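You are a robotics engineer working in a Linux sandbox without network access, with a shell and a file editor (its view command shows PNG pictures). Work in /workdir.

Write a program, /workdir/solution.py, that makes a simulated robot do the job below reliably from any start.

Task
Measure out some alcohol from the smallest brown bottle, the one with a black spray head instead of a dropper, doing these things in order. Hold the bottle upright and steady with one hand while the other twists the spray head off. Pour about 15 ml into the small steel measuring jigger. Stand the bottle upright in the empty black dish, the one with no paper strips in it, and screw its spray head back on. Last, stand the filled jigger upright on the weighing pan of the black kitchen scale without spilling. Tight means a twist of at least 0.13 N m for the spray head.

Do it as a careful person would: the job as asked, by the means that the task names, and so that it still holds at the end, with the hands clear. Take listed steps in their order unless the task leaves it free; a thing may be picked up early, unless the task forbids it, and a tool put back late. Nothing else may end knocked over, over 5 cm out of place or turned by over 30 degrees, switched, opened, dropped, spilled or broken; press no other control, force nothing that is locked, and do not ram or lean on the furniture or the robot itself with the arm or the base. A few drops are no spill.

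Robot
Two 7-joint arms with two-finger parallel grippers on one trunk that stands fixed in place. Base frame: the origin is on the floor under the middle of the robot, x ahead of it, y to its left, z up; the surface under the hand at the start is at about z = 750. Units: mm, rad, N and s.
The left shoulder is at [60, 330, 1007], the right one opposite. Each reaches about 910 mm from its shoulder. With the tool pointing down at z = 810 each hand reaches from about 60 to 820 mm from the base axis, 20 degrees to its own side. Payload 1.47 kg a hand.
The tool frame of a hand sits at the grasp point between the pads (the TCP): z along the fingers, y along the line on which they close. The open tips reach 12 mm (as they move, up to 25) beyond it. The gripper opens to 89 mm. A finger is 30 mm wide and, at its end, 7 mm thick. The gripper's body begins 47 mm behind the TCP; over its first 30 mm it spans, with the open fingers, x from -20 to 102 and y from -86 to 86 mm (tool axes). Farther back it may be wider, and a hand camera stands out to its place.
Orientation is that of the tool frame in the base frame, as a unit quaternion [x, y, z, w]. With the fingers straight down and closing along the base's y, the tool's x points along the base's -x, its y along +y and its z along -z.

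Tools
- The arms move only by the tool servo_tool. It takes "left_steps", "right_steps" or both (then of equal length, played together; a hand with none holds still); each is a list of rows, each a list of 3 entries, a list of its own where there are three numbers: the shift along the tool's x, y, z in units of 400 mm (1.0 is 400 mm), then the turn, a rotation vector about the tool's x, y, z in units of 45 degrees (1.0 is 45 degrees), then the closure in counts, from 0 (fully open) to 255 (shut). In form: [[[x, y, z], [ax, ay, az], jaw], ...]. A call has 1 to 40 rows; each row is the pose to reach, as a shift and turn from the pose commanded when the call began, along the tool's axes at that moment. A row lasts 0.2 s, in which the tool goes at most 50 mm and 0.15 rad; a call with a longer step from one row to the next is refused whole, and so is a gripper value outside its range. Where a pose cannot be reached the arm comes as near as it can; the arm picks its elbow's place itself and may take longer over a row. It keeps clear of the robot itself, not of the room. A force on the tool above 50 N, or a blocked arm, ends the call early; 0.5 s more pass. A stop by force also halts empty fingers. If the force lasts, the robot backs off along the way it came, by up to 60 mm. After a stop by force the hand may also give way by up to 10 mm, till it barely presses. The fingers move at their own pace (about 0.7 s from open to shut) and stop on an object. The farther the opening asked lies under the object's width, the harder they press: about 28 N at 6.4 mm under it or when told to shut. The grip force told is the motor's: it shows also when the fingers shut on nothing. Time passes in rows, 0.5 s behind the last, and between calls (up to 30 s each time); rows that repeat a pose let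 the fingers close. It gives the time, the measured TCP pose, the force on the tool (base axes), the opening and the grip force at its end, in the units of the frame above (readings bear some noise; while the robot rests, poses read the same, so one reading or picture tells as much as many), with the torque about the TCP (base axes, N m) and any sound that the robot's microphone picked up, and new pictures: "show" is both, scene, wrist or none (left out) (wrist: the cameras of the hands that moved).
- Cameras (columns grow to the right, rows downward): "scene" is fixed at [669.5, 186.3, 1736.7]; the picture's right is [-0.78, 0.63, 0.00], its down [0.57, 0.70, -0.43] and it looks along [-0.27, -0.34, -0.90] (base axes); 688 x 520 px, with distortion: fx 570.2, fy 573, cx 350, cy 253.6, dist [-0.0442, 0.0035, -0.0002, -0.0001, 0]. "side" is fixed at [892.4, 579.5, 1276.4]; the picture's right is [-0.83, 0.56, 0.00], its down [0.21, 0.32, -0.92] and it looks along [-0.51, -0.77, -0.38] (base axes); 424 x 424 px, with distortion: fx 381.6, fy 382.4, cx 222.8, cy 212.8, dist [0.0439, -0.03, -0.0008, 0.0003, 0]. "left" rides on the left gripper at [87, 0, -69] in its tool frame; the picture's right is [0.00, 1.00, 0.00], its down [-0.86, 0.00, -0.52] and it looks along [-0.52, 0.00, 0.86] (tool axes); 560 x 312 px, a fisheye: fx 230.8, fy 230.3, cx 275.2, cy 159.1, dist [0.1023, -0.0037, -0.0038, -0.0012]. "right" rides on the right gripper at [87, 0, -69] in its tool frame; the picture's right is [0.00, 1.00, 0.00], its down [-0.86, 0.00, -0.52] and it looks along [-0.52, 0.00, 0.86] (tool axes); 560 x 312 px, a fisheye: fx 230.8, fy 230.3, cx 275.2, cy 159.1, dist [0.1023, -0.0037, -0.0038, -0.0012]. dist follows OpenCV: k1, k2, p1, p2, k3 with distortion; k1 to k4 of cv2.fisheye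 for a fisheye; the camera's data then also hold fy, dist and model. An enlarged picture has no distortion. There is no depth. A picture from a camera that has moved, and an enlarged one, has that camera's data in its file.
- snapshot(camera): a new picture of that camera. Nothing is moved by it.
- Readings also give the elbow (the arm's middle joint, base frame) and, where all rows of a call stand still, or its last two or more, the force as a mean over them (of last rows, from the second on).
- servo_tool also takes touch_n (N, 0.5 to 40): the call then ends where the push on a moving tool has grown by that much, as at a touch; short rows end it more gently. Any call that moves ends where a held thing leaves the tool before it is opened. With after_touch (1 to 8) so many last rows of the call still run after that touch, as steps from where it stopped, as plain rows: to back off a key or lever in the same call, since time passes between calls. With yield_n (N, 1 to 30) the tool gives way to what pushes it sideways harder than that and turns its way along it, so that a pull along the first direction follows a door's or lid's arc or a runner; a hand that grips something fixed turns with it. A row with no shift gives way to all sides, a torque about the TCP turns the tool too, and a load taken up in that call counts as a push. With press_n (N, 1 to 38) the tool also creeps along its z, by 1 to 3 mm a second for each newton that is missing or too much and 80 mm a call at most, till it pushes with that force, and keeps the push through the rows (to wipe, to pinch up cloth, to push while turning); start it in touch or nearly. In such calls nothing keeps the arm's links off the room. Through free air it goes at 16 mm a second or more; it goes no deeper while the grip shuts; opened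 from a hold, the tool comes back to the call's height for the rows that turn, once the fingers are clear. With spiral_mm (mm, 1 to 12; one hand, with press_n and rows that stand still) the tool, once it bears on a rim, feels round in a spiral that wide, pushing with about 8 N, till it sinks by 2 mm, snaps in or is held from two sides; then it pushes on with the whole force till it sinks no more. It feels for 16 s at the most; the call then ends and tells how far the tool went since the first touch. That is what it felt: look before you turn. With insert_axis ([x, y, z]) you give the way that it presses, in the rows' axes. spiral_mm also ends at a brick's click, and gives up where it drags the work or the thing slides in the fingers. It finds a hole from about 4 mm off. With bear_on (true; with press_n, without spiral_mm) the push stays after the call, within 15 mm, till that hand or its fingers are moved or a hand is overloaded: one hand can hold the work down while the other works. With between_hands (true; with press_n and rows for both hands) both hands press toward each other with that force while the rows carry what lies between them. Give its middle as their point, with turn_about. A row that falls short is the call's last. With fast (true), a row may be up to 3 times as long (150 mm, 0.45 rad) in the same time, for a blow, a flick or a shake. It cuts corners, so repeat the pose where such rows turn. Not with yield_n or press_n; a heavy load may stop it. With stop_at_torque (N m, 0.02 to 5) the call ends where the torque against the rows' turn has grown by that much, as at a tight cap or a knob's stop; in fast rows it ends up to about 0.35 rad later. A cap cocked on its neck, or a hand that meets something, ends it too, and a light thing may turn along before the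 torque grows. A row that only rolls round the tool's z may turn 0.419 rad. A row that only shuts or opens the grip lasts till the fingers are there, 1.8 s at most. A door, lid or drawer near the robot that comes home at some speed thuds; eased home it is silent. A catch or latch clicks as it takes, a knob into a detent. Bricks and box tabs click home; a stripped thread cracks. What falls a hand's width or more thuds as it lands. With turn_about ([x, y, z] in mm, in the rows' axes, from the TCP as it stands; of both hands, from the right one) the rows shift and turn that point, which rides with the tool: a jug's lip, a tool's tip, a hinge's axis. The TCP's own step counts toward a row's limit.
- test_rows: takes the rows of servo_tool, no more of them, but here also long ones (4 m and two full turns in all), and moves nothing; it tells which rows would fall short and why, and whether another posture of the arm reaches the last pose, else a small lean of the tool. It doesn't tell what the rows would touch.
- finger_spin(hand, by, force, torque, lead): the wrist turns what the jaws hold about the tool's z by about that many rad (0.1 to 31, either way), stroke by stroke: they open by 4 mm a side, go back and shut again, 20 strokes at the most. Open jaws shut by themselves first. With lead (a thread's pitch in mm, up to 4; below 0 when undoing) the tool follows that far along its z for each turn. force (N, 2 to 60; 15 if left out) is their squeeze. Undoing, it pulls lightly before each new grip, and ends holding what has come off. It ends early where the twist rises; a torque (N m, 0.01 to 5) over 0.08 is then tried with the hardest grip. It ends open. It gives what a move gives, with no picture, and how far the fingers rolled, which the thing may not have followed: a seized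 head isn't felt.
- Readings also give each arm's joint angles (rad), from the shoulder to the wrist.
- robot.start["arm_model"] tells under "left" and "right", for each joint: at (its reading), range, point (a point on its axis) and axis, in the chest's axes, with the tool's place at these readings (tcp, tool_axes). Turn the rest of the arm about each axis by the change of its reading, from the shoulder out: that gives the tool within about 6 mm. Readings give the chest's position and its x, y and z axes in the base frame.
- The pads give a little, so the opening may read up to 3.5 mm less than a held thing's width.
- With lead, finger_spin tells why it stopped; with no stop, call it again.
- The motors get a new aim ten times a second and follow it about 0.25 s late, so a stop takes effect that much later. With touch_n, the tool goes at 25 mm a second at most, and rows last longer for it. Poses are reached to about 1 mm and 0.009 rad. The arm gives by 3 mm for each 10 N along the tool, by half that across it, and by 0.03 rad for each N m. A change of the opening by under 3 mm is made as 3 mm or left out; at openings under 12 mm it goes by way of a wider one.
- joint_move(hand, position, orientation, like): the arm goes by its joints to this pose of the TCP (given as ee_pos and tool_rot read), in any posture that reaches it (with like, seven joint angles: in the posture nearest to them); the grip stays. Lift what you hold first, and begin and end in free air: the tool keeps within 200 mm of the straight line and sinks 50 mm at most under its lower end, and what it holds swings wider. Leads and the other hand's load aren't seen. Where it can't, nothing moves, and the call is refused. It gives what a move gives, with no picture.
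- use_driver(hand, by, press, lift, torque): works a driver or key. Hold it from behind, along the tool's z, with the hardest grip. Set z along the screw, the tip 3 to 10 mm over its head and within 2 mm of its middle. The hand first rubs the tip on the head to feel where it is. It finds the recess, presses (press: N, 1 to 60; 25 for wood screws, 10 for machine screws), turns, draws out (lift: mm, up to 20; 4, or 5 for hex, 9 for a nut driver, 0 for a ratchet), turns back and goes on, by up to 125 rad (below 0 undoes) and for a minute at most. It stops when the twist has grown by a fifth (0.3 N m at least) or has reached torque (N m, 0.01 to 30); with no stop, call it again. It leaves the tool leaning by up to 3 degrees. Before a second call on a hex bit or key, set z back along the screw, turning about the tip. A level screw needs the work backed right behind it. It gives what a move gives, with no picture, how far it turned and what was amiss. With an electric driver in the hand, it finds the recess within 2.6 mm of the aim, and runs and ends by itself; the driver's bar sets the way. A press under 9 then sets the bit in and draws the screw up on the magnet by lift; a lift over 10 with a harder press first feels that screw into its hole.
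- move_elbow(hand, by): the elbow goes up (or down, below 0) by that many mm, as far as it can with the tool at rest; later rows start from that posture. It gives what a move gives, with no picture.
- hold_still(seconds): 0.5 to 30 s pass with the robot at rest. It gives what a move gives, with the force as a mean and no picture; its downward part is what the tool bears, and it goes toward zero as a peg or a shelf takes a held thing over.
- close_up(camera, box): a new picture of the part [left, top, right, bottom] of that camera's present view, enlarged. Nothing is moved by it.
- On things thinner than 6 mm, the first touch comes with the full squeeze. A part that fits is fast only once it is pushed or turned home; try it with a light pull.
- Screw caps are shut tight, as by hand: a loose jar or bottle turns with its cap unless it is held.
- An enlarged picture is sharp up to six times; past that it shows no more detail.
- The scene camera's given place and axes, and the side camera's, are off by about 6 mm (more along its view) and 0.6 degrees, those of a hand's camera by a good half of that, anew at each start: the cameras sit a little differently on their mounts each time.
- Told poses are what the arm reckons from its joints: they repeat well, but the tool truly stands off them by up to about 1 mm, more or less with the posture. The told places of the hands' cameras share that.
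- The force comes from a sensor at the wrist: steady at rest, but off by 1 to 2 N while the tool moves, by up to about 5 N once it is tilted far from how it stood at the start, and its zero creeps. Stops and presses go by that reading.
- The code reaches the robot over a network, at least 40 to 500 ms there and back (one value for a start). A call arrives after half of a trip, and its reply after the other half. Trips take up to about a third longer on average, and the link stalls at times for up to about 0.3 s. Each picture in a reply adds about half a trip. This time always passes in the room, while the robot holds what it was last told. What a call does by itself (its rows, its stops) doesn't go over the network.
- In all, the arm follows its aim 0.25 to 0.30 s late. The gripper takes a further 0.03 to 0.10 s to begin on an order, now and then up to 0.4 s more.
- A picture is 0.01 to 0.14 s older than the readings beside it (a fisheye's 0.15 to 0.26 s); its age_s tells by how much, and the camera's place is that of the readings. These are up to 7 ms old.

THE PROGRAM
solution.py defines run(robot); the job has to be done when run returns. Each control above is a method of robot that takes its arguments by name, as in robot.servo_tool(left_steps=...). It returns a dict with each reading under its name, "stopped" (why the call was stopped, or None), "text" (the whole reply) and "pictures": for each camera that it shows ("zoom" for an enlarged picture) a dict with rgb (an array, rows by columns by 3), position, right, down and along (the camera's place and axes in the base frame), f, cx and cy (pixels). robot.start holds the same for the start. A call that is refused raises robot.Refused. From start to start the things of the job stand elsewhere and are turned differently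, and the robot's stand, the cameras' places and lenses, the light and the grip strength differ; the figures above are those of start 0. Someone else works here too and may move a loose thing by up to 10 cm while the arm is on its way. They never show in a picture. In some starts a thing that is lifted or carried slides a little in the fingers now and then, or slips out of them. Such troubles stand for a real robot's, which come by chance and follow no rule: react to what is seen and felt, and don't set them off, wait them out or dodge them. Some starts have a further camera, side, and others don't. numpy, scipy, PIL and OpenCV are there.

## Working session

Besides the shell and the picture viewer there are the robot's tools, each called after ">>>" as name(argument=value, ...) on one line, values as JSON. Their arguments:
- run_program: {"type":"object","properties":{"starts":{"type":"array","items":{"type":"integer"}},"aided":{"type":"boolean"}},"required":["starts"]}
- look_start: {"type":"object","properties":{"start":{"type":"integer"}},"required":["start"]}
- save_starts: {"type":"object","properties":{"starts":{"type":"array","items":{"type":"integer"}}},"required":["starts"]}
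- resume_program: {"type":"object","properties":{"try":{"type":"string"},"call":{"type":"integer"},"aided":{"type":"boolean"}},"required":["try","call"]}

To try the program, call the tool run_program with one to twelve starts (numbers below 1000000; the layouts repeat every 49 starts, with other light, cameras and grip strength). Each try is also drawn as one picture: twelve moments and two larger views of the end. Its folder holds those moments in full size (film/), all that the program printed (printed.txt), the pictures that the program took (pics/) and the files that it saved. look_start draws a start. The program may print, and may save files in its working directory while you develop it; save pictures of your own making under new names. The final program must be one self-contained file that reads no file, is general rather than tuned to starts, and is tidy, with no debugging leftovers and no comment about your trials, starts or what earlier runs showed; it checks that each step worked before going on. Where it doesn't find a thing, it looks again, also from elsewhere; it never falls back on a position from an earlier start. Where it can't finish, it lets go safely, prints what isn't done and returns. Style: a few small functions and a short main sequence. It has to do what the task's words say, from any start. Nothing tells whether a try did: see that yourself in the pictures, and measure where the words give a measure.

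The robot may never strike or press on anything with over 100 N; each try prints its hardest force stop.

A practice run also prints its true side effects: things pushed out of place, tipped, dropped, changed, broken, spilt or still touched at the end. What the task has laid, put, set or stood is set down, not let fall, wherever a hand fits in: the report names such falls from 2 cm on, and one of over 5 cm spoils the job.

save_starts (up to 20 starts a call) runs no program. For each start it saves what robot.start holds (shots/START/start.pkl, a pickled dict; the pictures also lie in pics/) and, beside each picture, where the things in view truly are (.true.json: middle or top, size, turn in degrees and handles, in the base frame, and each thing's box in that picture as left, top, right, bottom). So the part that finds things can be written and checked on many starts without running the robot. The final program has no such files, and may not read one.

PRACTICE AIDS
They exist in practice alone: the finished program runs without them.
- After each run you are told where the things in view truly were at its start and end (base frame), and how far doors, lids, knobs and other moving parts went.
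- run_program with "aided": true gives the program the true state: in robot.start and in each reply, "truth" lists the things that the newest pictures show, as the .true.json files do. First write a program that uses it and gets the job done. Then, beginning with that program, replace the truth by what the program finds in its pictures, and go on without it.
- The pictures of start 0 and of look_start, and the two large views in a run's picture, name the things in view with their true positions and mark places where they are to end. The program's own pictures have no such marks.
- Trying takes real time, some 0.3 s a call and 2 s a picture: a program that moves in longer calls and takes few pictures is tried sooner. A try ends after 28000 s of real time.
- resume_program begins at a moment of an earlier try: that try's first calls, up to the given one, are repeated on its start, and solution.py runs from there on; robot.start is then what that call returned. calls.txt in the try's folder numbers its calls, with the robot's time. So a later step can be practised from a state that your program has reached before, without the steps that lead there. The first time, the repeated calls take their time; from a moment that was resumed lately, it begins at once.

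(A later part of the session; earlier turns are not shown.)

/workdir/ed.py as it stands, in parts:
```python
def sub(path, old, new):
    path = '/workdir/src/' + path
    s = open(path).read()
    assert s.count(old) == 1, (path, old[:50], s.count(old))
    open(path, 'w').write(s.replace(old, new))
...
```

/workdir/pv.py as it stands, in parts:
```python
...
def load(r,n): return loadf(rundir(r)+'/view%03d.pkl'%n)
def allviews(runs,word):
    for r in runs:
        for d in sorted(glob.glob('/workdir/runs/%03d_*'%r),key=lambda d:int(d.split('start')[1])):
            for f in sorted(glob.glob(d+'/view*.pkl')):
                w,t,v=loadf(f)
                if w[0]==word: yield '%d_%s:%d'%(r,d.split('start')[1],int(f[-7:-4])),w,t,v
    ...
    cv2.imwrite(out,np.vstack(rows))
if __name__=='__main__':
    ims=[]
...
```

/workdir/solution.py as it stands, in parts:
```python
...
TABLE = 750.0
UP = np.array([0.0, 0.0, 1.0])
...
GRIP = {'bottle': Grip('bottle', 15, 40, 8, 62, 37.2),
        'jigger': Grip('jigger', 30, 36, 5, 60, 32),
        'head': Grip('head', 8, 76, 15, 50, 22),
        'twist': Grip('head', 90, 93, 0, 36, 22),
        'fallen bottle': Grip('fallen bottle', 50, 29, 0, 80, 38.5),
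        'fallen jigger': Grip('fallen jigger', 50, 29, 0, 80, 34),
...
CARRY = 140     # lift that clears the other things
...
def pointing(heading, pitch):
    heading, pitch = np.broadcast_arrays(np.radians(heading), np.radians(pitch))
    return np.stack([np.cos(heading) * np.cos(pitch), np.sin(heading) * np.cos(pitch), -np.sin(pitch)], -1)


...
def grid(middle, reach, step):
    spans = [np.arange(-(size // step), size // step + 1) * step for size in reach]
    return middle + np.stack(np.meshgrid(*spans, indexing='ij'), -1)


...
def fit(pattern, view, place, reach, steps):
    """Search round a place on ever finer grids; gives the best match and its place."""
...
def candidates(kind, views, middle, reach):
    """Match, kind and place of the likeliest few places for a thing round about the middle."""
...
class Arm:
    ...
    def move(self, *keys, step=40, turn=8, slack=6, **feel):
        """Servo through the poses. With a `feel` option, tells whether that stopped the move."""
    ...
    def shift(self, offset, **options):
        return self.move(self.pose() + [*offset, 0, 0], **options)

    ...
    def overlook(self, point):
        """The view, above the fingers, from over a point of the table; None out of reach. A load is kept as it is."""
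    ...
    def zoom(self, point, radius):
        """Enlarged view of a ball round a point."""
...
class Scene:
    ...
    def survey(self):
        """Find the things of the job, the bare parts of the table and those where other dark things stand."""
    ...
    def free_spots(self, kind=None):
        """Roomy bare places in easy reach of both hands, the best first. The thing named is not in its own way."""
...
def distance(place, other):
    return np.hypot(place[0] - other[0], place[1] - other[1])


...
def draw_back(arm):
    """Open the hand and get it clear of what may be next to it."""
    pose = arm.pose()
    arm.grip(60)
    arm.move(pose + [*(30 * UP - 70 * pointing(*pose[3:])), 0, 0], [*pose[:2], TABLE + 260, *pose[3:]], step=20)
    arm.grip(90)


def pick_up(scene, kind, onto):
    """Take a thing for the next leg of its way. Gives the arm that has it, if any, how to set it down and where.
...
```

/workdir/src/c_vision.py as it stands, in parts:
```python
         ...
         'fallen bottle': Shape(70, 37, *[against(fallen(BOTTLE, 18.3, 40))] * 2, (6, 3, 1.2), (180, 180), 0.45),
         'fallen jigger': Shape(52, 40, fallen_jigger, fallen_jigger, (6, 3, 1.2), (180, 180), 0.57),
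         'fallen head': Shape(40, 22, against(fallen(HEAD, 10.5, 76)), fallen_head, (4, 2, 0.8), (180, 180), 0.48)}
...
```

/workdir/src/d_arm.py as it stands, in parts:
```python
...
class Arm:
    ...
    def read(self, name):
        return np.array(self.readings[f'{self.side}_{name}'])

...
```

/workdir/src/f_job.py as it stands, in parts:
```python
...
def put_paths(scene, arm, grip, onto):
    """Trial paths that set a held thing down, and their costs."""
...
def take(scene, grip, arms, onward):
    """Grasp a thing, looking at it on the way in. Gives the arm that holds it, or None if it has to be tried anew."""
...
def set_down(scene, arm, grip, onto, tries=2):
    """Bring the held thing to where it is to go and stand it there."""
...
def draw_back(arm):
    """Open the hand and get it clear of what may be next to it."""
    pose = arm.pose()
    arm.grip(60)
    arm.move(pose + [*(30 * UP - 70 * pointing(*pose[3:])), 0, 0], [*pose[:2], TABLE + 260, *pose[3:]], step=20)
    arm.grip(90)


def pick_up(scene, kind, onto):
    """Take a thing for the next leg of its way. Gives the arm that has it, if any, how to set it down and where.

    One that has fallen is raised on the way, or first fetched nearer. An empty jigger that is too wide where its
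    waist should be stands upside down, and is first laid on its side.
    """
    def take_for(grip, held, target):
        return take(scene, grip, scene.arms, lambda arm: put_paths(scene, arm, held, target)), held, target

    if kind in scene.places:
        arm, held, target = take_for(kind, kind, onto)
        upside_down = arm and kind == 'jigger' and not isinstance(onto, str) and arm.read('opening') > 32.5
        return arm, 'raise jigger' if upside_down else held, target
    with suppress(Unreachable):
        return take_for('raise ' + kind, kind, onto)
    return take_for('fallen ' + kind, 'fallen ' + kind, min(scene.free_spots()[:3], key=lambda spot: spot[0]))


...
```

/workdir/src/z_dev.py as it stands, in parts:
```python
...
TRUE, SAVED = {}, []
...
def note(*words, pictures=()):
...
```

View /workdir/v/a.png

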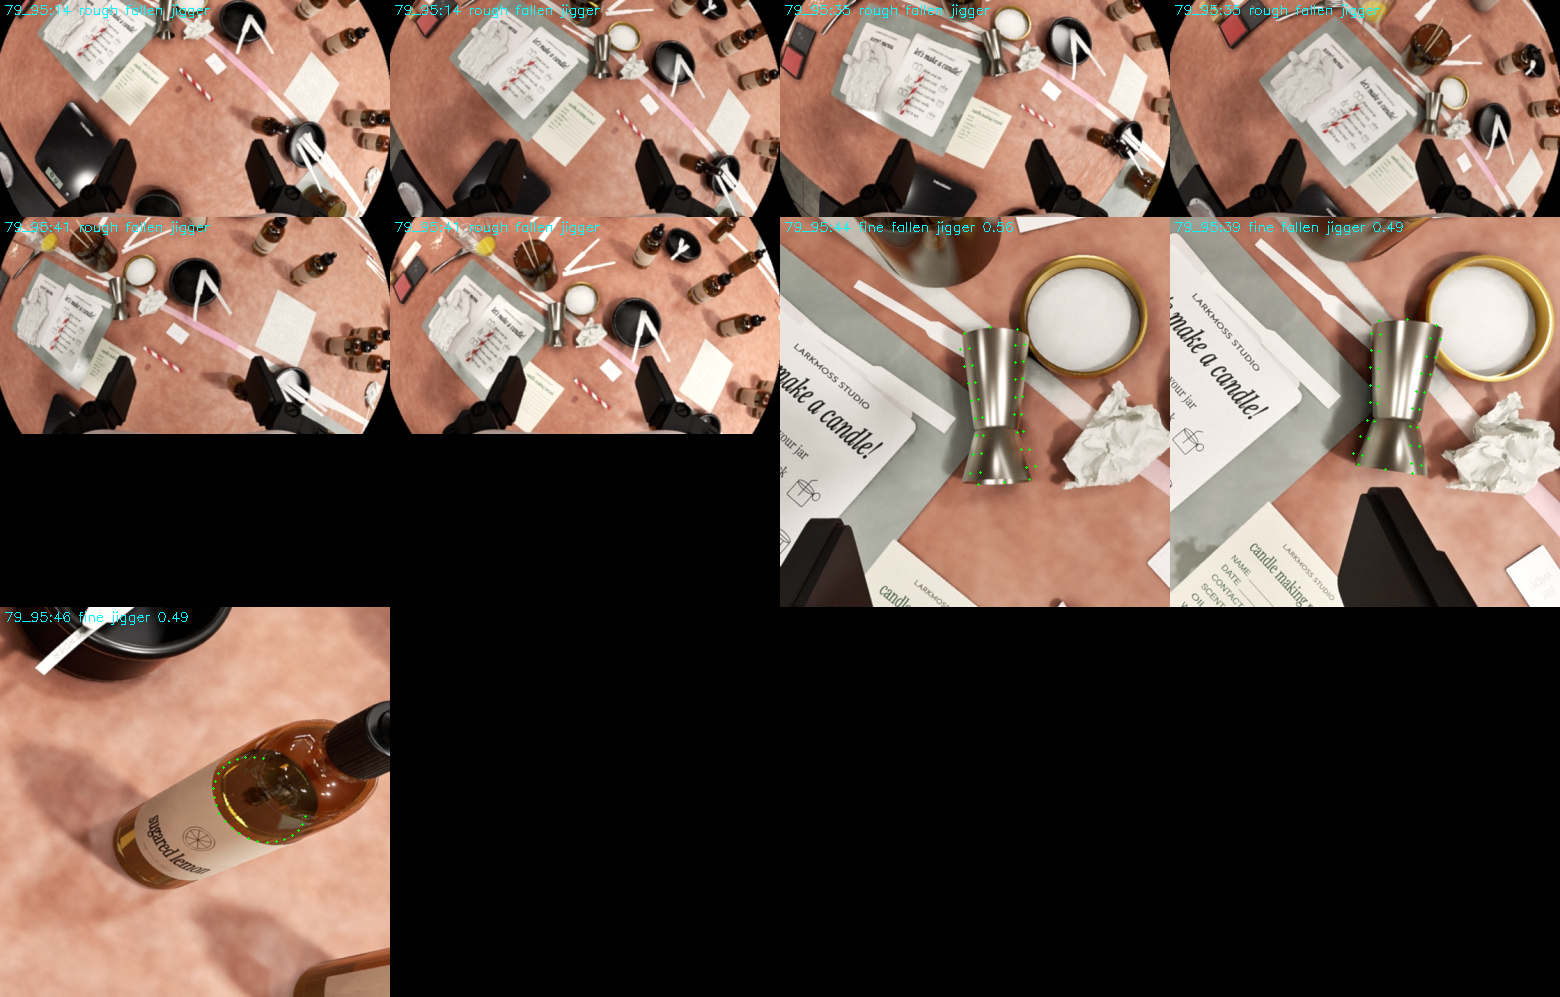

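```bash
cd /workdir && cp -r src src_old79 && cat > fj.py <<'E'
exec(open('pv.py').read().split("if __name__")[0])
import collections
data=[]
for d in sorted(glob.glob('/workdir/runs/0*_start*')):
    for f in sorted(glob.glob(d+'/view*.pkl')):
        try: w,t,p=pickle.load(open(f,'rb'))
        except Exception: continue
        if w[0] in('rough','fine') and w[1]=='fallen jigger' and 'jigger' in t:
            data.append((d.split('/')[-1].replace('_start','_')+':'+f[-7:-4],w,t['jigger'],p))
pickle.dump(data,open('fj.pkl','wb'))
c=collections.Counter((n.split(':')[0],w[0],tuple(t)) for n,w,t,p in data)
for k,v in c.items(): print(k,v)
E
python fj.py; nproc; ls *.py
```

```text
('032_4', 'rough', (593, -159, 742, 90, -164)) 4
('032_4', 'fine', (593, -159, 742, 90, -164)) 7
('034_4', 'rough', (593, -159, 742, 90, -164)) 1
('034_4', 'fine', (593, -159, 742, 90, -164)) 3
('034_4', 'fine', (593, -159, 741, 90, -164)) 2
('035_6', 'rough', (719, -113, 742, 90, 69)) 2
('035_6', 'fine', (719, -113, 742, 90, 69)) 6
('035_6', 'fine', (524, -83, 742, 90, 71)) 3
('035_6', 'fine', (524, -84, 741, 90, 71)) 2
('044_17', 'rough', (563, -104, 744, 90, -98)) 1
('044_17', 'fine', (563, -104, 744, 90, -98)) 3
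('044_17', 'fine', (507, -48, 745, 90, -85)) 3
('045_19', 'rough', (383, 225, 768, 0, 14)) 7
('045_19', 'fine', (383, 225, 768, 0, 14)) 13
('055_54', 'rough', (541, -81, 750, 0, 26)) 1
('061_65', 'rough', (723, 147, 750, 0, -90)) 1
('061_65', 'rough', (500, -51, 750, 0, -37)) 2
('061_66', 'rough', (720, 222, 750, 0, 166)) 1
('061_67', 'rough', (723, 147, 750, 0, -90)) 1
('061_67', 'rough', (500, -51, 750, 0, -130)) 2
('061_69', 'rough', (714, 67, 750, 0, 3)) 1
('061_71', 'rough', (748, 3, 750, 0, 14)) 1
('061_71', 'rough', (519, -61, 750, 0, 38)) 2
('062_83', 'rough', (665, 22, 747, 90, -91)) 1
('062_83', 'fine', (665, 22, 747, 90, -91)) 3
('062_83', 'fine', (510, -48, 745, 90, -84)) 3
('063_86', 'rough', (571, -43, 746, 90, 95)) 1
('063_86', 'fine', (571, -43, 746, 90, 95)) 3
('063_86', 'fine', (503, -57, 748, 90, 30)) 3
('064_107', 'rough', (595, -69, 746, 90, 81)) 1
('064_107', 'fine', (595, -69, 746, 90, 81)) 3
('064_107', 'fine', (518, -61, 745, 90, 96)) 3
('064_107', 'fine', (518, -60, 745, 91, 94)) 3
('064_107', 'fine', (518, -59, 745, 90, 94)) 3
('064_107', 'rough', (441, -66, 750, 180, 66)) 1
('064_115', 'rough', (574, -63, 742, 90, 81)) 1
('064_115', 'fine', (574, -63, 742, 90, 81)) 3
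('064_115', 'rough', (590, -62, 750, 0, 88)) 1
('066_107', 'rough', (420, -3, 747, 90, -11)) 1
('066_107', 'fine', (420, -3, 747, 90, -11)) 3
('066_107', 'fine', (406, -74, 743, 90, -5)) 4
('066_107', 'rough', (406, -74, 743, 90, -5)) 1
('067_107', 'rough', (595, -69, 746, 90, 81)) 1
('067_107', 'fine', (595, -69, 746, 90, 81)) 3
('067_107', 'rough', (625, -56, 747, 90, 105)) 1
('067_107', 'fine', (625, -56, 747, 90, 105)) 3
('068_107', 'rough', (595, -69, 746, 90, 81)) 1
('068_107', 'fine', (595, -69, 746, 90, 81)) 3
('068_107', 'fine', (343, -63, 743, 90, -153)) 3
('069_107', 'rough', (429, -65, 750, 180, 75)) 1
('069_107', 'rough', (452, -62, 743, 90, -90)) 1
('069_107', 'fine', (452, -62, 743, 90, -90)) 3
('075_133', 'rough', (579, -96, 750, 0, 163)) 1
('075_134', 'rough', (534, -65, 750, 0, -132)) 1
('077_152', 'rough', (597, 20, 742, 90, -27)) 1
('077_152', 'fine', (597, 20, 742, 90, -27)) 3
('079_92', 'rough', (615, 27, 742, 90, -41)) 1
('079_92', 'fine', (615, 27, 742, 90, -41)) 3
('079_95', 'rough', (761, 164, 748, 90, 131)) 5
('079_95', 'fine', (761, 164, 748, 90, 131)) 20
2
ana.py
body.py
body_nudge.py
body_rec.py
e1.py
e2.py
e3.py
e55.py
e55b.py
e56.py
e57.py
e58.py
e59.py
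ed.py
ev.py
fin.py
fj.py
jm.py
lg.py
lib0.py
lib1.py
mont.py
pv.py
solution.py
solution_076.py
st.py
t1.py
t10.py
t11.py
t12.py
t13.py
t14.py
t15.py
t16.py
t17.py
t18.py
t19.py
t2.py
t20.py
t21.py
t22.py
t23.py
t24.py
t25.py
t26.py
t27.py
t28.py
t29.py
t3.py
t31.py
t32.py
t33.py
t34.py
t35.py
t36.py
t37.py
t38.py
t39.py
t4.py
t40.py
t41.py
t42.py
t43.py
t44.py
t45.py
t5.py
t6.py
t7.py
t8.py
t9.py
vis.py
```

```bash
cd /workdir && cat src/y_exp.txt; cat ed.py; grep -n "note(" src/[a-f]_*.py | cut -c1-200
```

```text
def resumed(robot, _, run_dir):
    import pickle
    old = pickle.load(open('/workdir/shots/%s/start.pkl' % run_dir.split('start')[1], 'rb'))
    now, robot.start = robot.start, old
    scene = Scene(robot)
    for a in scene.arms:
        a.readings.update(now); a.jaw = 255 if a.read('gripper_force') > 5 else float(np.clip(255 * (1 - a.read('opening') / 88.8), 0, 255))
    import glob
    seen = []
    for f in sorted(glob.glob('/workdir/runs/%s/view*.pkl' % run_dir)):
        w, t, p = pickle.load(open(f, 'rb'))
        if w[0] == 'lookout':
            seen += [View(a, b) for a, b in p]
        if w[0] == 'fine' and w[2] > 0.4: scene.places[w[1]] = w[3]
    scene.chart(seen[:4])
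    return scene
def sub(path, old, new):
    path = '/workdir/src/' + path
    s = open(path).read()
    assert s.count(old) == 1, (path, old[:50], s.count(old))
    open(path, 'w').write(s.replace(old, new))
def between(path, a, b, new):
    path = '/workdir/src/' + path
    s = open(path).read()
    i, j = s.index(a), s.index(b)
    open(path, 'w').write(s[:i] + new + s[j:])
src/c_vision.py:169:    note('rough', kind, *[(score, place[[0, 1, 3]]) for score, place in zip(scores[peaks][best], places[peaks][best])], pictures=views)
src/c_vision.py:185:    note('level', _, place, level, marks.max(), pictures=[view])
src/e_scene.py:21:        note('fine', kind, score, seen, pictures=[view])
src/e_scene.py:49:            note('lookout', pictures=seen[-2:])
src/f_job.py:27:    note('plan', grip, place, [(c, a.side, h[0, 3]) for c, a, h, _ in plans])
src/f_job.py:67:        note('bring', kind, cost, path[1], path[0, 3])
src/f_job.py:291:    note('slid', score, foot, pictures=[view])
src/f_job.py:312:        note('pour', tilt, volume)
src/f_job.py:317:            note('pour', tilt - 8, volume)
src/f_job.py:356:    note('neck', 'bottle', scores.max(), places[scores.argmax()], place, pictures=[view])
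src/f_job.py:382:        note('turned', turned, tight)
src/f_job.py:438:    note('final', volume)
src/f_job.py:475:        note('FAILED', str(reason))
```

```bash
cd /workdir && cat > body_drop.py <<'E'


def run(robot):
    rng = np.random.default_rng(int(robot.start['pictures']['scene']['position'][0] * 100))
    scene = Scene(robot)
    scene.survey()
    origin = scene.places['jigger']
    for _ in range(3):
        arm, held, target = pick_up(scene, 'jigger', scene.free_spots('jigger')[0])
        if arm:
            break
    scene.places.pop('jigger')
    with suppress(Failed):
        arm.shift(UP * 90, step=12)
        goal = np.array([np.clip(origin[0] + rng.uniform(-70, 30), 600, 770), max(origin[1], 0) + rng.uniform(0, 130)])
        pose = arm.pose()
        arm.move([*goal, pose[2], pose[3], pose[4] + 25], slack=200)
    draw_back(arm)
    last = arm.pose()
    for middle in sorted(grid(last[:2], [150, 300], 150).reshape(-1, 2), key=lambda point: distance(point, last))[:2]:
        views = [view for aside in (-70, 70) if (view := arm.overlook(middle + [0, aside]))]
        if not views:
            continue
        found = sorted(candidates('fallen jigger', views, middle, (170, 170)), key=lambda c: -c[0])
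        true = np.array([*TRUE['jigger'][:2], TABLE, 0])
        for place in [true] + [c[2] for c in found if distance(c[2], true) > 60][:3]:
            view = arm.zoom(place[:3] + UP * 20, 107)
            note('fine', 'fallen jigger', 0.0, place, pictures=[view])
E
cat src/[a-f]_*.py body_drop.py src/z_dev.py > solution.py; python -c "import ast;ast.parse(open('solution.py').read())"
```

```text
(no output)
```

>>> run_program(starts=[0,1,4,6,11,17,41,44,46,47], aided=true)

```text
start 0: the program ran to its end; ended at 66 s after 43 calls; force stops 0; side effects: jigger tipped; jigger was dropped, not set down; picture: runs/080_start0/film.png
truly, at the start (base frame, mm): spray bottle middle [725.0, -194.0, 790.0], turned -50.0 degrees; jigger middle [768.0, -117.0, 793.0], turned 130.0 degrees; empty dish middle [425.0, -166.0, 765.0], turned -12.0 degrees; kitchen scale pan top [388.0, 80.0, 768.0], turned -90.0 degrees; kitchen scale middle [370.0, 80.0, 759.0], turned -90.0 degrees; kitchen scale tare button middle [284.0, 25.0, 769.0], slid to -0.0 (shut 0.0, open 2.0); spray button middle [725.0, -194.0, 854.0], slid to -0.0 (shut 0.0, open 4.0)
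truly, at the end (base frame, mm): spray bottle middle [725.0, -194.0, 790.0], turned -50.0 degrees; jigger middle [813.0, 96.0, 777.0], turned 77.0 degrees; empty dish middle [425.0, -166.0, 765.0], turned -12.0 degrees; kitchen scale pan top [388.0, 80.0, 768.0], turned -90.0 degrees; paper straw middle [611.0, 229.0, 756.0], turned 177.0 degrees; instruction card middle [635.0, 213.0, 752.0], turned -90.0 degrees; scent menu middle [640.0, 220.0, 751.0], turned -91.0 degrees; metal sheet middle [633.0, 274.0, 750.0], turned -89.0 degrees; record card middle [598.0, 64.0, 751.0], turned -88.0 degrees; scent strip middle [732.0, 191.0, 752.0], turned 95.0 degrees; used glove middle [591.0, 348.0, 764.0]; wick middle [820.0, 220.0, 818.0], turned -90.0 degrees; scent menu middle [620.0, 347.0, 751.0], turned -88.0 degrees; scent strip middle [777.0, 182.0, 750.0], turned 98.0 degrees; wick middle [840.0, 233.0, 813.0], turned -90.0 degrees; two-wick candle jar middle [828.0, 224.0, 797.0], turned -50.0 degrees
truly, parts that move: kitchen scale tare button slides from 0 (shut) to 2 (open) mm: -0 at the start, -0 to -0 on the way, -0 at the end; spray button slides from 0 (shut) to 4 (open) mm: -0 at the start, -0 to -0 on the way, -0 at the end

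start 1: the program ran to its end; ended at 43 s after 26 calls; force stops 0; side effects: jigger tipped; picture: runs/080_start1/film.png
truly, at the start (base frame, mm): spray bottle middle [775.0, -144.0, 790.0], turned -50.0 degrees; jigger middle [773.0, 98.0, 793.0], turned -90.0 degrees; empty dish middle [465.0, -346.0, 765.0], turned -38.0 degrees; kitchen scale pan top [438.0, 130.0, 768.0], turned -90.0 degrees; kitchen scale tare button middle [334.0, 75.0, 769.0], slid to -0.0 (shut 0.0, open 2.0); kitchen scale middle [420.0, 130.0, 759.0], turned -90.0 degrees
truly, at the end (base frame, mm): spray bottle middle [775.0, -144.0, 790.0], turned -50.0 degrees; jigger middle [732.0, 100.0, 770.0], turned 123.0 degrees; empty dish middle [465.0, -346.0, 765.0], turned -38.0 degrees; kitchen scale pan top [438.0, 130.0, 768.0], turned -90.0 degrees; wick middle [870.0, 271.0, 818.0], turned -90.0 degrees; wick middle [890.0, 283.0, 813.0], turned -90.0 degrees; scent strip middle [805.0, 248.0, 751.0], turned 79.0 degrees; scent strip middle [827.0, 233.0, 750.0], turned 98.0 degrees; crumpled tissue middle [840.0, 98.0, 763.0]; two-wick candle jar middle [878.0, 275.0, 797.0], turned -50.0 degrees; instruction card middle [685.0, 263.0, 752.0], turned -90.0 degrees; scent menu middle [690.0, 270.0, 751.0], turned -91.0 degrees; record card middle [648.0, 114.0, 751.0], turned -88.0 degrees; paper straw middle [661.0, 274.0, 756.0], turned 177.0 degrees; jar lid middle [889.0, 163.0, 756.0], turned -90.0 degrees; paper straw middle [745.0, 16.0, 754.0], turned -92.0 degrees
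truly, parts that move: kitchen scale tare button slides from 0 (shut) to 2 (open) mm: -0 at the start, -0 to -0 on the way, -0 at the end; spray button slides from 0 (shut) to 4 (open) mm: -0 at the start, -0 to -0 on the way, -0 at the end
FAILED the right hand could not go where it should

start 4: the program ran to its end; ended at 78 s after 43 calls; force stops 0; side effects: straw was pushed out of place; jigger was dropped, not set down; picture: runs/080_start4/film.png
truly, at the start (base frame, mm): spray bottle middle [725.0, -94.0, 790.0], turned -50.0 degrees; jigger middle [721.0, -33.0, 793.0], turned -88.0 degrees; empty dish middle [393.0, -8.0, 765.0], turned -30.0 degrees; kitchen scale pan top [388.0, 180.0, 768.0], turned -90.0 degrees; kitchen scale middle [370.0, 180.0, 759.0], turned -90.0 degrees; kitchen scale tare button middle [284.0, 125.0, 769.0], slid to -0.0 (shut 0.0, open 2.0)
truly, at the end (base frame, mm): spray bottle middle [725.0, -94.0, 790.0], turned -50.0 degrees; jigger middle [713.0, 52.0, 793.0], turned -85.0 degrees; empty dish middle [393.0, -8.0, 765.0], turned -30.0 degrees; kitchen scale pan top [388.0, 180.0, 768.0], turned -90.0 degrees; record card middle [598.0, 164.0, 751.0], turned -88.0 degrees; paper straw middle [625.0, 73.0, 754.0], turned -98.0 degrees; kitchen scale middle [370.0, 180.0, 759.0], turned -90.0 degrees; spray button middle [725.0, -94.0, 854.0], slid to -0.0 (shut 0.0, open 4.0); instruction card middle [635.0, 313.0, 752.0], turned -90.0 degrees; wipe sachet middle [759.0, 67.0, 751.0], turned 172.0 degrees; paper straw middle [611.0, 329.0, 756.0], turned 177.0 degrees; spray head middle [725.0, -94.0, 801.0], turned -50.0 degrees; scent menu middle [640.0, 320.0, 751.0], turned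 -91.0 degrees; crumpled tissue middle [790.0, 147.0, 763.0]; scent strip middle [732.0, 291.0, 752.0], turned 95.0 degrees; kitchen scale tare button middle [284.0, 125.0, 769.0], slid to -0.0 (shut 0.0, open 2.0)
truly, parts that move: kitchen scale tare button slides from 0 (shut) to 2 (open) mm: -0 at the start, -0 to -0 on the way, -0 at the end; spray button slides from 0 (shut) to 4 (open) mm: -0 at the start, -0 to -0 on the way, -0 at the end

start 6: the program ran to its end; ended at 76 s after 43 calls; force stops 0; side effects: jigger was dropped, not set down; picture: runs/080_start6/film.png
truly, at the start (base frame, mm): spray bottle middle [775.0, -144.0, 790.0], turned -50.0 degrees; jigger middle [801.0, -62.0, 793.0], turned 117.0 degrees; empty dish middle [396.0, -191.0, 765.0], turned 6.0 degrees; kitchen scale pan top [438.0, 130.0, 768.0], turned -90.0 degrees; kitchen scale tare button middle [334.0, 75.0, 769.0], slid to -0.0 (shut 0.0, open 2.0); kitchen scale middle [420.0, 130.0, 759.0], turned -90.0 degrees
truly, at the end (base frame, mm): spray bottle middle [775.0, -144.0, 790.0], turned -50.0 degrees; jigger middle [764.0, 127.0, 793.0], turned 117.0 degrees; empty dish middle [396.0, -191.0, 765.0], turned 6.0 degrees; kitchen scale pan top [438.0, 130.0, 768.0], turned -90.0 degrees; paper straw middle [661.0, 279.0, 756.0], turned 177.0 degrees; instruction card middle [685.0, 263.0, 752.0], turned -90.0 degrees; record card middle [648.0, 114.0, 751.0], turned -88.0 degrees; scent menu middle [690.0, 270.0, 751.0], turned -91.0 degrees; metal sheet middle [683.0, 324.0, 750.0], turned -89.0 degrees; kitchen scale middle [420.0, 130.0, 759.0], turned -90.0 degrees; used glove middle [641.0, 398.0, 764.0]; scent strip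 middle [782.0, 241.0, 752.0], turned 95.0 degrees; scent menu middle [670.0, 397.0, 751.0], turned -88.0 degrees; scent strip middle [827.0, 232.0, 750.0], turned 98.0 degrees; wick middle [870.0, 270.0, 818.0], turned -90.0 degrees; paper straw middle [745.0, 16.0, 754.0], turned -92.0 degrees
truly, parts that move: kitchen scale tare button slides from 0 (shut) to 2 (open) mm: -0 at the start, -0 to -0 on the way, -0 at the end; spray button slides from 0 (shut) to 4 (open) mm: -0 at the start, -0 to -0 on the way, -0 at the end

start 11: the program ran to its end; ended at 41 s after 26 calls; force stops 0; side effects: jigger was dropped, not set down; picture: runs/080_start11/film.png
truly, at the start (base frame, mm): spray bottle middle [725.0, -94.0, 790.0], turned -50.0 degrees; jigger middle [723.0, 147.0, 793.0], turned -90.0 degrees; empty dish middle [279.0, -245.0, 765.0], turned 168.0 degrees; kitchen scale pan top [388.0, 180.0, 768.0], turned -90.0 degrees; kitchen scale middle [370.0, 180.0, 759.0], turned -90.0 degrees; kitchen scale tare button middle [284.0, 125.0, 769.0], slid to -0.0 (shut 0.0, open 2.0); record card middle [598.0, 164.0, 751.0], turned -88.0 degrees; paper straw middle [611.0, 329.0, 756.0], turned 177.0 degrees; instruction card middle [635.0, 313.0, 752.0], turned -90.0 degrees; spray button middle [725.0, -94.0, 854.0], slid to -0.0 (shut 0.0, open 4.0); scent menu middle [640.0, 320.0, 751.0], turned -91.0 degrees; spray head middle [725.0, -94.0, 801.0], turned -50.0 degrees; metal sheet middle [633.0, 374.0, 750.0], turned -89.0 degrees; candle jar middle [689.0, -351.0, 798.0], turned -20.0 degrees; paper straw middle [695.0, 66.0, 754.0], turned -92.0 degrees; used glove middle [591.0, 448.0, 764.0]
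truly, at the end (base frame, mm): spray bottle middle [725.0, -94.0, 790.0], turned -50.0 degrees; jigger middle [690.0, 207.0, 794.0], turned -88.0 degrees; empty dish middle [279.0, -245.0, 765.0], turned 168.0 degrees; kitchen scale pan top [388.0, 180.0, 768.0], turned -90.0 degrees; wick middle [820.0, 320.0, 818.0], turned -90.0 degrees; scent strip middle [732.0, 291.0, 752.0], turned 95.0 degrees; crumpled tissue middle [790.0, 147.0, 763.0]; record card middle [598.0, 164.0, 751.0], turned -88.0 degrees; scent strip middle [777.0, 282.0, 750.0], turned 98.0 degrees; wick middle [840.0, 333.0, 813.0], turned -90.0 degrees; instruction card middle [635.0, 313.0, 752.0], turned -90.0 degrees; scent menu middle [640.0, 320.0, 751.0], turned -91.0 degrees; two-wick candle jar middle [828.0, 324.0, 797.0], turned -50.0 degrees; paper straw middle [611.0, 329.0, 756.0], turned 177.0 degrees; paper straw middle [695.0, 66.0, 754.0], turned -92.0 degrees; jar lid middle [839.0, 213.0, 756.0], turned -90.0 degrees
truly, parts that move: kitchen scale tare button slides from 0 (shut) to 2 (open) mm: -0 at the start, -0 to -0 on the way, -0 at the end; spray button slides from 0 (shut) to 4 (open) mm: -0 at the start, -0 to -0 on the way, -0 at the end
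FAILED the right hand could not go where it should

start 17: the program ran to its end; ended at 42 s after 26 calls; force stops 0; side effects: jigger was dropped, not set down; picture: runs/080_start17/film.png
truly, at the start (base frame, mm): spray bottle middle [725.0, -44.0, 790.0], turned -50.0 degrees; jigger middle [720.0, 222.0, 793.0], turned 166.0 degrees; empty dish middle [319.0, -225.0, 765.0], turned -104.0 degrees; kitchen scale pan top [388.0, 230.0, 768.0], turned -90.0 degrees; kitchen scale tare button middle [284.0, 175.0, 769.0], slid to -0.0 (shut 0.0, open 2.0); kitchen scale middle [370.0, 230.0, 759.0], turned -90.0 degrees; record card middle [598.0, 214.0, 751.0], turned -88.0 degrees
truly, at the end (base frame, mm): spray bottle middle [725.0, -44.0, 790.0], turned -50.0 degrees; jigger middle [662.0, 251.0, 794.0], turned 175.0 degrees; empty dish middle [319.0, -225.0, 765.0], turned -104.0 degrees; kitchen scale pan top [388.0, 230.0, 768.0], turned -90.0 degrees; scent strip middle [732.0, 341.0, 752.0], turned 95.0 degrees; record card middle [598.0, 214.0, 751.0], turned -88.0 degrees; wick middle [820.0, 370.0, 818.0], turned -90.0 degrees; instruction card middle [635.0, 363.0, 752.0], turned -90.0 degrees; scent menu middle [640.0, 370.0, 751.0], turned -91.0 degrees; crumpled tissue middle [790.0, 197.0, 763.0]; paper straw middle [611.0, 379.0, 756.0], turned 177.0 degrees; scent strip middle [777.0, 332.0, 750.0], turned 98.0 degrees; wick middle [840.0, 383.0, 813.0], turned -90.0 degrees; two-wick candle jar middle [828.0, 374.0, 797.0], turned -50.0 degrees; paper straw middle [695.0, 116.0, 754.0], turned -92.0 degrees; metal sheet middle [633.0, 424.0, 750.0], turned -89.0 degrees
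truly, parts that move: kitchen scale tare button slides from 0 (shut) to 2 (open) mm: -0 at the start, -0 to -0 on the way, -0 at the end; spray button slides from 0 (shut) to 4 (open) mm: -0 at the start, -0 to -0 on the way, -0 at the end
FAILED the right hand could not go where it should

start 41: the program ran to its end; ended at 40 s after 26 calls; force stops 0; side effects: jigger was dropped, not set down; picture: runs/080_start41/film.png
truly, at the start (base frame, mm): spray bottle middle [775.0, -144.0, 790.0], turned -50.0 degrees; jigger middle [773.0, 98.0, 793.0], turned -90.0 degrees; empty dish middle [453.0, -263.0, 765.0], turned -4.0 degrees; kitchen scale pan top [438.0, 130.0, 768.0], turned -90.0 degrees; kitchen scale tare button middle [334.0, 75.0, 769.0], slid to -0.0 (shut 0.0, open 2.0); kitchen scale middle [420.0, 130.0, 759.0], turned -90.0 degrees; record card middle [648.0, 114.0, 751.0], turned -88.0 degrees
truly, at the end (base frame, mm): spray bottle middle [775.0, -144.0, 790.0], turned -50.0 degrees; jigger middle [767.0, 136.0, 793.0], turned -86.0 degrees; empty dish middle [453.0, -263.0, 765.0], turned -4.0 degrees; kitchen scale pan top [438.0, 130.0, 768.0], turned -90.0 degrees; crumpled tissue middle [840.0, 98.0, 763.0]; wick middle [870.0, 271.0, 818.0], turned -90.0 degrees; scent strip middle [782.0, 241.0, 752.0], turned 95.0 degrees; paper straw middle [745.0, 16.0, 754.0], turned -92.0 degrees; record card middle [648.0, 114.0, 751.0], turned -88.0 degrees; scent strip middle [827.0, 233.0, 750.0], turned 98.0 degrees; wipe sachet middle [809.0, 17.0, 751.0], turned 172.0 degrees; wick middle [890.0, 283.0, 813.0], turned -90.0 degrees; jar lid middle [889.0, 163.0, 756.0], turned -90.0 degrees; two-wick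 candle jar middle [878.0, 275.0, 797.0], turned -50.0 degrees; instruction card middle [685.0, 263.0, 752.0], turned -90.0 degrees; scent menu middle [690.0, 270.0, 751.0], turned -91.0 degrees
truly, parts that move: kitchen scale tare button slides from 0 (shut) to 2 (open) mm: -0 at the start, -0 to -0 on the way, -0 at the end; spray button slides from 0 (shut) to 4 (open) mm: -0 at the start, -0 to -0 on the way, -0 at the end
FAILED the right hand could not go where it should

start 44: the program ran to its end; ended at 47 s after 26 calls; force stops 0; side effects: strip was pushed out of place; jigger was dropped, not set down; picture: runs/080_start44/film.png
truly, at the start (base frame, mm): spray bottle middle [725.0, -144.0, 790.0], turned -50.0 degrees; jigger middle [723.0, 97.0, 793.0], turned -90.0 degrees; empty dish middle [252.0, -80.0, 765.0], turned 5.0 degrees; kitchen scale pan top [388.0, 130.0, 768.0], turned -90.0 degrees; kitchen scale middle [370.0, 130.0, 759.0], turned -90.0 degrees; kitchen scale tare button middle [284.0, 75.0, 769.0], slid to -0.0 (shut 0.0, open 2.0); spray button middle [725.0, -144.0, 854.0], slid to -0.0 (shut 0.0, open 4.0); record card middle [598.0, 114.0, 751.0], turned -88.0 degrees; spray head middle [725.0, -144.0, 801.0], turned -50.0 degrees
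truly, at the end (base frame, mm): spray bottle middle [725.0, -144.0, 790.0], turned -50.0 degrees; jigger middle [724.0, 188.0, 794.0], turned -94.0 degrees; empty dish middle [252.0, -80.0, 765.0], turned 5.0 degrees; kitchen scale pan top [388.0, 130.0, 768.0], turned -90.0 degrees; wick middle [820.0, 270.0, 818.0], turned -90.0 degrees; wick middle [840.0, 283.0, 813.0], turned -90.0 degrees; two-wick candle jar middle [828.0, 274.0, 797.0], turned -50.0 degrees; scent strip middle [777.0, 232.0, 750.0], turned 98.0 degrees; crumpled tissue middle [790.0, 97.0, 763.0]; instruction card middle [635.0, 263.0, 752.0], turned -90.0 degrees; scent menu middle [640.0, 270.0, 751.0], turned -91.0 degrees; paper straw middle [611.0, 279.0, 756.0], turned 177.0 degrees; jar lid middle [839.0, 163.0, 756.0], turned -90.0 degrees; scent strip middle [759.0, 316.0, 751.0], turned 88.0 degrees; record card middle [598.0, 114.0, 751.0], turned -88.0 degrees; mixing glass middle [791.0, 396.0, 832.0], turned -90.0 degrees
truly, parts that move: kitchen scale tare button slides from 0 (shut) to 2 (open) mm: -0 at the start, -0 to -0 on the way, -0 at the end; spray button slides from 0 (shut) to 4 (open) mm: -0 at the start, -0 to -0 on the way, -0 at the end
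FAILED the right hand could not go where it should

start 46: the program ran to its end; ended at 66 s after 43 calls; force stops 0; side effects: jigger was dropped, not set down; picture: runs/080_start46/film.png
truly, at the start (base frame, mm): spray bottle middle [725.0, -144.0, 790.0], turned -50.0 degrees; jigger middle [704.0, 110.0, 793.0], turned -149.0 degrees; empty dish middle [431.0, -110.0, 765.0], turned 6.0 degrees; kitchen scale pan top [388.0, 130.0, 768.0], turned -90.0 degrees; kitchen scale tare button middle [284.0, 75.0, 769.0], slid to -0.0 (shut 0.0, open 2.0); kitchen scale middle [370.0, 130.0, 759.0], turned -90.0 degrees; spray button middle [725.0, -144.0, 854.0], slid to -0.0 (shut 0.0, open 4.0); spray head middle [725.0, -144.0, 801.0], turned -50.0 degrees
truly, at the end (base frame, mm): spray bottle middle [725.0, -144.0, 790.0], turned -50.0 degrees; jigger middle [652.0, 212.0, 795.0], turned -148.0 degrees; empty dish middle [431.0, -110.0, 765.0], turned 6.0 degrees; kitchen scale pan top [388.0, 130.0, 768.0], turned -90.0 degrees; paper straw middle [611.0, 278.0, 756.0], turned 176.0 degrees; instruction card middle [634.0, 262.0, 752.0], turned -91.0 degrees; scent menu middle [640.0, 269.0, 751.0], turned -92.0 degrees; used glove middle [591.0, 398.0, 764.0]; kitchen scale middle [370.0, 130.0, 759.0], turned -90.0 degrees; metal sheet middle [633.0, 324.0, 750.0], turned -89.0 degrees; record card middle [598.0, 114.0, 751.0], turned -88.0 degrees; scent menu middle [620.0, 397.0, 751.0], turned -88.0 degrees; scent strip middle [732.0, 241.0, 752.0], turned 95.0 degrees; kitchen scale tare button middle [284.0, 75.0, 769.0], slid to -0.0 (shut 0.0, open 2.0); scent strip middle [777.0, 232.0, 750.0], turned 98.0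 degrees; mixing glass middle [791.0, 396.0, 832.0], turned -90.0 degrees
truly, parts that move: kitchen scale tare button slides from 0 (shut) to 2 (open) mm: -0 at the start, -0 to -0 on the way, -0 at the end; spray button slides from 0 (shut) to 4 (open) mm: -0 at the start, -0 to -0 on the way, -0 at the end

start 47: the program ran to its end; ended at 73 s after 43 calls; force stops 0; side effects: jigger was dropped, not set down; picture: runs/080_start47/film.png
truly, at the start (base frame, mm): spray bottle middle [725.0, -144.0, 790.0], turned -50.0 degrees; jigger middle [703.0, 129.0, 793.0], turned 118.0 degrees; empty dish middle [256.0, -157.0, 765.0], turned 19.0 degrees; kitchen scale pan top [388.0, 130.0, 768.0], turned -90.0 degrees; kitchen scale middle [370.0, 130.0, 759.0], turned -90.0 degrees; kitchen scale tare button middle [284.0, 75.0, 769.0], slid to -0.0 (shut 0.0, open 2.0); record card middle [598.0, 114.0, 751.0], turned -88.0 degrees
truly, at the end (base frame, mm): spray bottle middle [725.0, -144.0, 790.0], turned -50.0 degrees; jigger middle [685.0, 154.0, 793.0], turned 119.0 degrees; empty dish middle [256.0, -157.0, 765.0], turned 19.0 degrees; kitchen scale pan top [388.0, 130.0, 768.0], turned -90.0 degrees; paper straw middle [611.0, 279.0, 756.0], turned 177.0 degrees; instruction card middle [635.0, 263.0, 752.0], turned -90.0 degrees; scent menu middle [640.0, 270.0, 751.0], turned -91.0 degrees; metal sheet middle [633.0, 324.0, 750.0], turned -89.0 degrees; used glove middle [591.0, 398.0, 764.0]; scent strip middle [732.0, 241.0, 752.0], turned 95.0 degrees; record card middle [598.0, 114.0, 751.0], turned -88.0 degrees; scent menu middle [620.0, 397.0, 751.0], turned -88.0 degrees; wick middle [820.0, 271.0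, 818.0], turned -90.0 degrees; scent strip middle [777.0, 233.0, 750.0], turned 98.0 degrees; mixing glass middle [791.0, 396.0, 832.0], turned -90.0 degrees; wick middle [840.0, 283.0, 813.0], turned -90.0 degrees
truly, parts that move: kitchen scale tare button slides from 0 (shut) to 2 (open) mm: -0 at the start, -0 to -0 on the way, -0 at the end; spray button slides from 0 (shut) to 4 (open) mm: -0 at the start, -0 to -0 on the way, -0 at the end
```

```bash
cd /workdir && python - <<'E'
from ed import *
sub('f_job.py', """    arm.move(pose + [*(30 * UP - 70 * pointing(*pose[3:])), 0, 0], [*pose[:2], TABLE + 260, *pose[3:]], step=20)
""", """    back = pose + [*(30 * UP - 70 * pointing(*pose[3:])), 0, 0]
    arm.move(back, [*back[:2], TABLE + 260, *pose[3:]], step=20, slack=80)
""")
E
cat > body_drop.py <<'E'


def run(robot):
    rng = np.random.default_rng(int(robot.start['pictures']['scene']['position'][0] * 100))
    scene = Scene(robot)
    scene.survey()
    y0 = scene.places['scale'][1] - 130
    x0 = scene.places['scale'][0] - 370
    grip, held = 'jigger', 'raise jigger'
    for n in range(4):
        arm = None
        for _ in range(6):
            x, y = [(600, 115), (650, 200), (735, 150), (700, 20), (755, 30), (545, 260), (740, 200), (690, 120)][rng.integers(8)]
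            goal = np.array([x + x0 + rng.uniform(-20, 20), y + y0 + rng.uniform(-20, 20), TABLE + 3, 0])
            with suppress(Unreachable):
                arm = take(scene, grip, scene.arms, lambda arm: put_paths(scene, arm, held, goal))
            if arm:
                break
        if not arm:
            return
        scene.places.pop('jigger', None), scene.places.pop('fallen jigger', None)
        arm.shift(UP * CARRY, step=16)
        set_down(scene, arm, held, goal)
        heading = arm.pose()[3]
        arm.grip(GRIP[held].opening)
        draw_back(arm)
        middle = goal[:2] + rng.uniform(-70, 70, 2)
        views = [view for aside in (-70, 70) if (view := arm.overlook(middle + [0, aside]))]
        found = sorted(candidates('fallen jigger', views, middle, (170, 170)), key=lambda c: -c[0])
        true = np.array([*TRUE['jigger'][:2], TABLE, 0])
        for place in [true] + [c[2] for c in found if distance(c[2], true) > 60][:2]:
            view = arm.zoom(place[:3] + UP * 20, 107)
            note('fine', 'fallen jigger', 0.0, place, pictures=[view])
            if place is true:
                scene.places['fallen jigger'] = fit(fallen_jigger, view, true, [9, 9, 0, 180], (3, 1.2))[1]
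        grip = held = 'fallen jigger'
        scene.sight = lambda arm, kind: True
E
cat src/[a-f]_*.py body_drop.py src/z_dev.py > solution.py; python -c "import ast;ast.parse(open('solution.py').read())"
```

```text
(no output)
```

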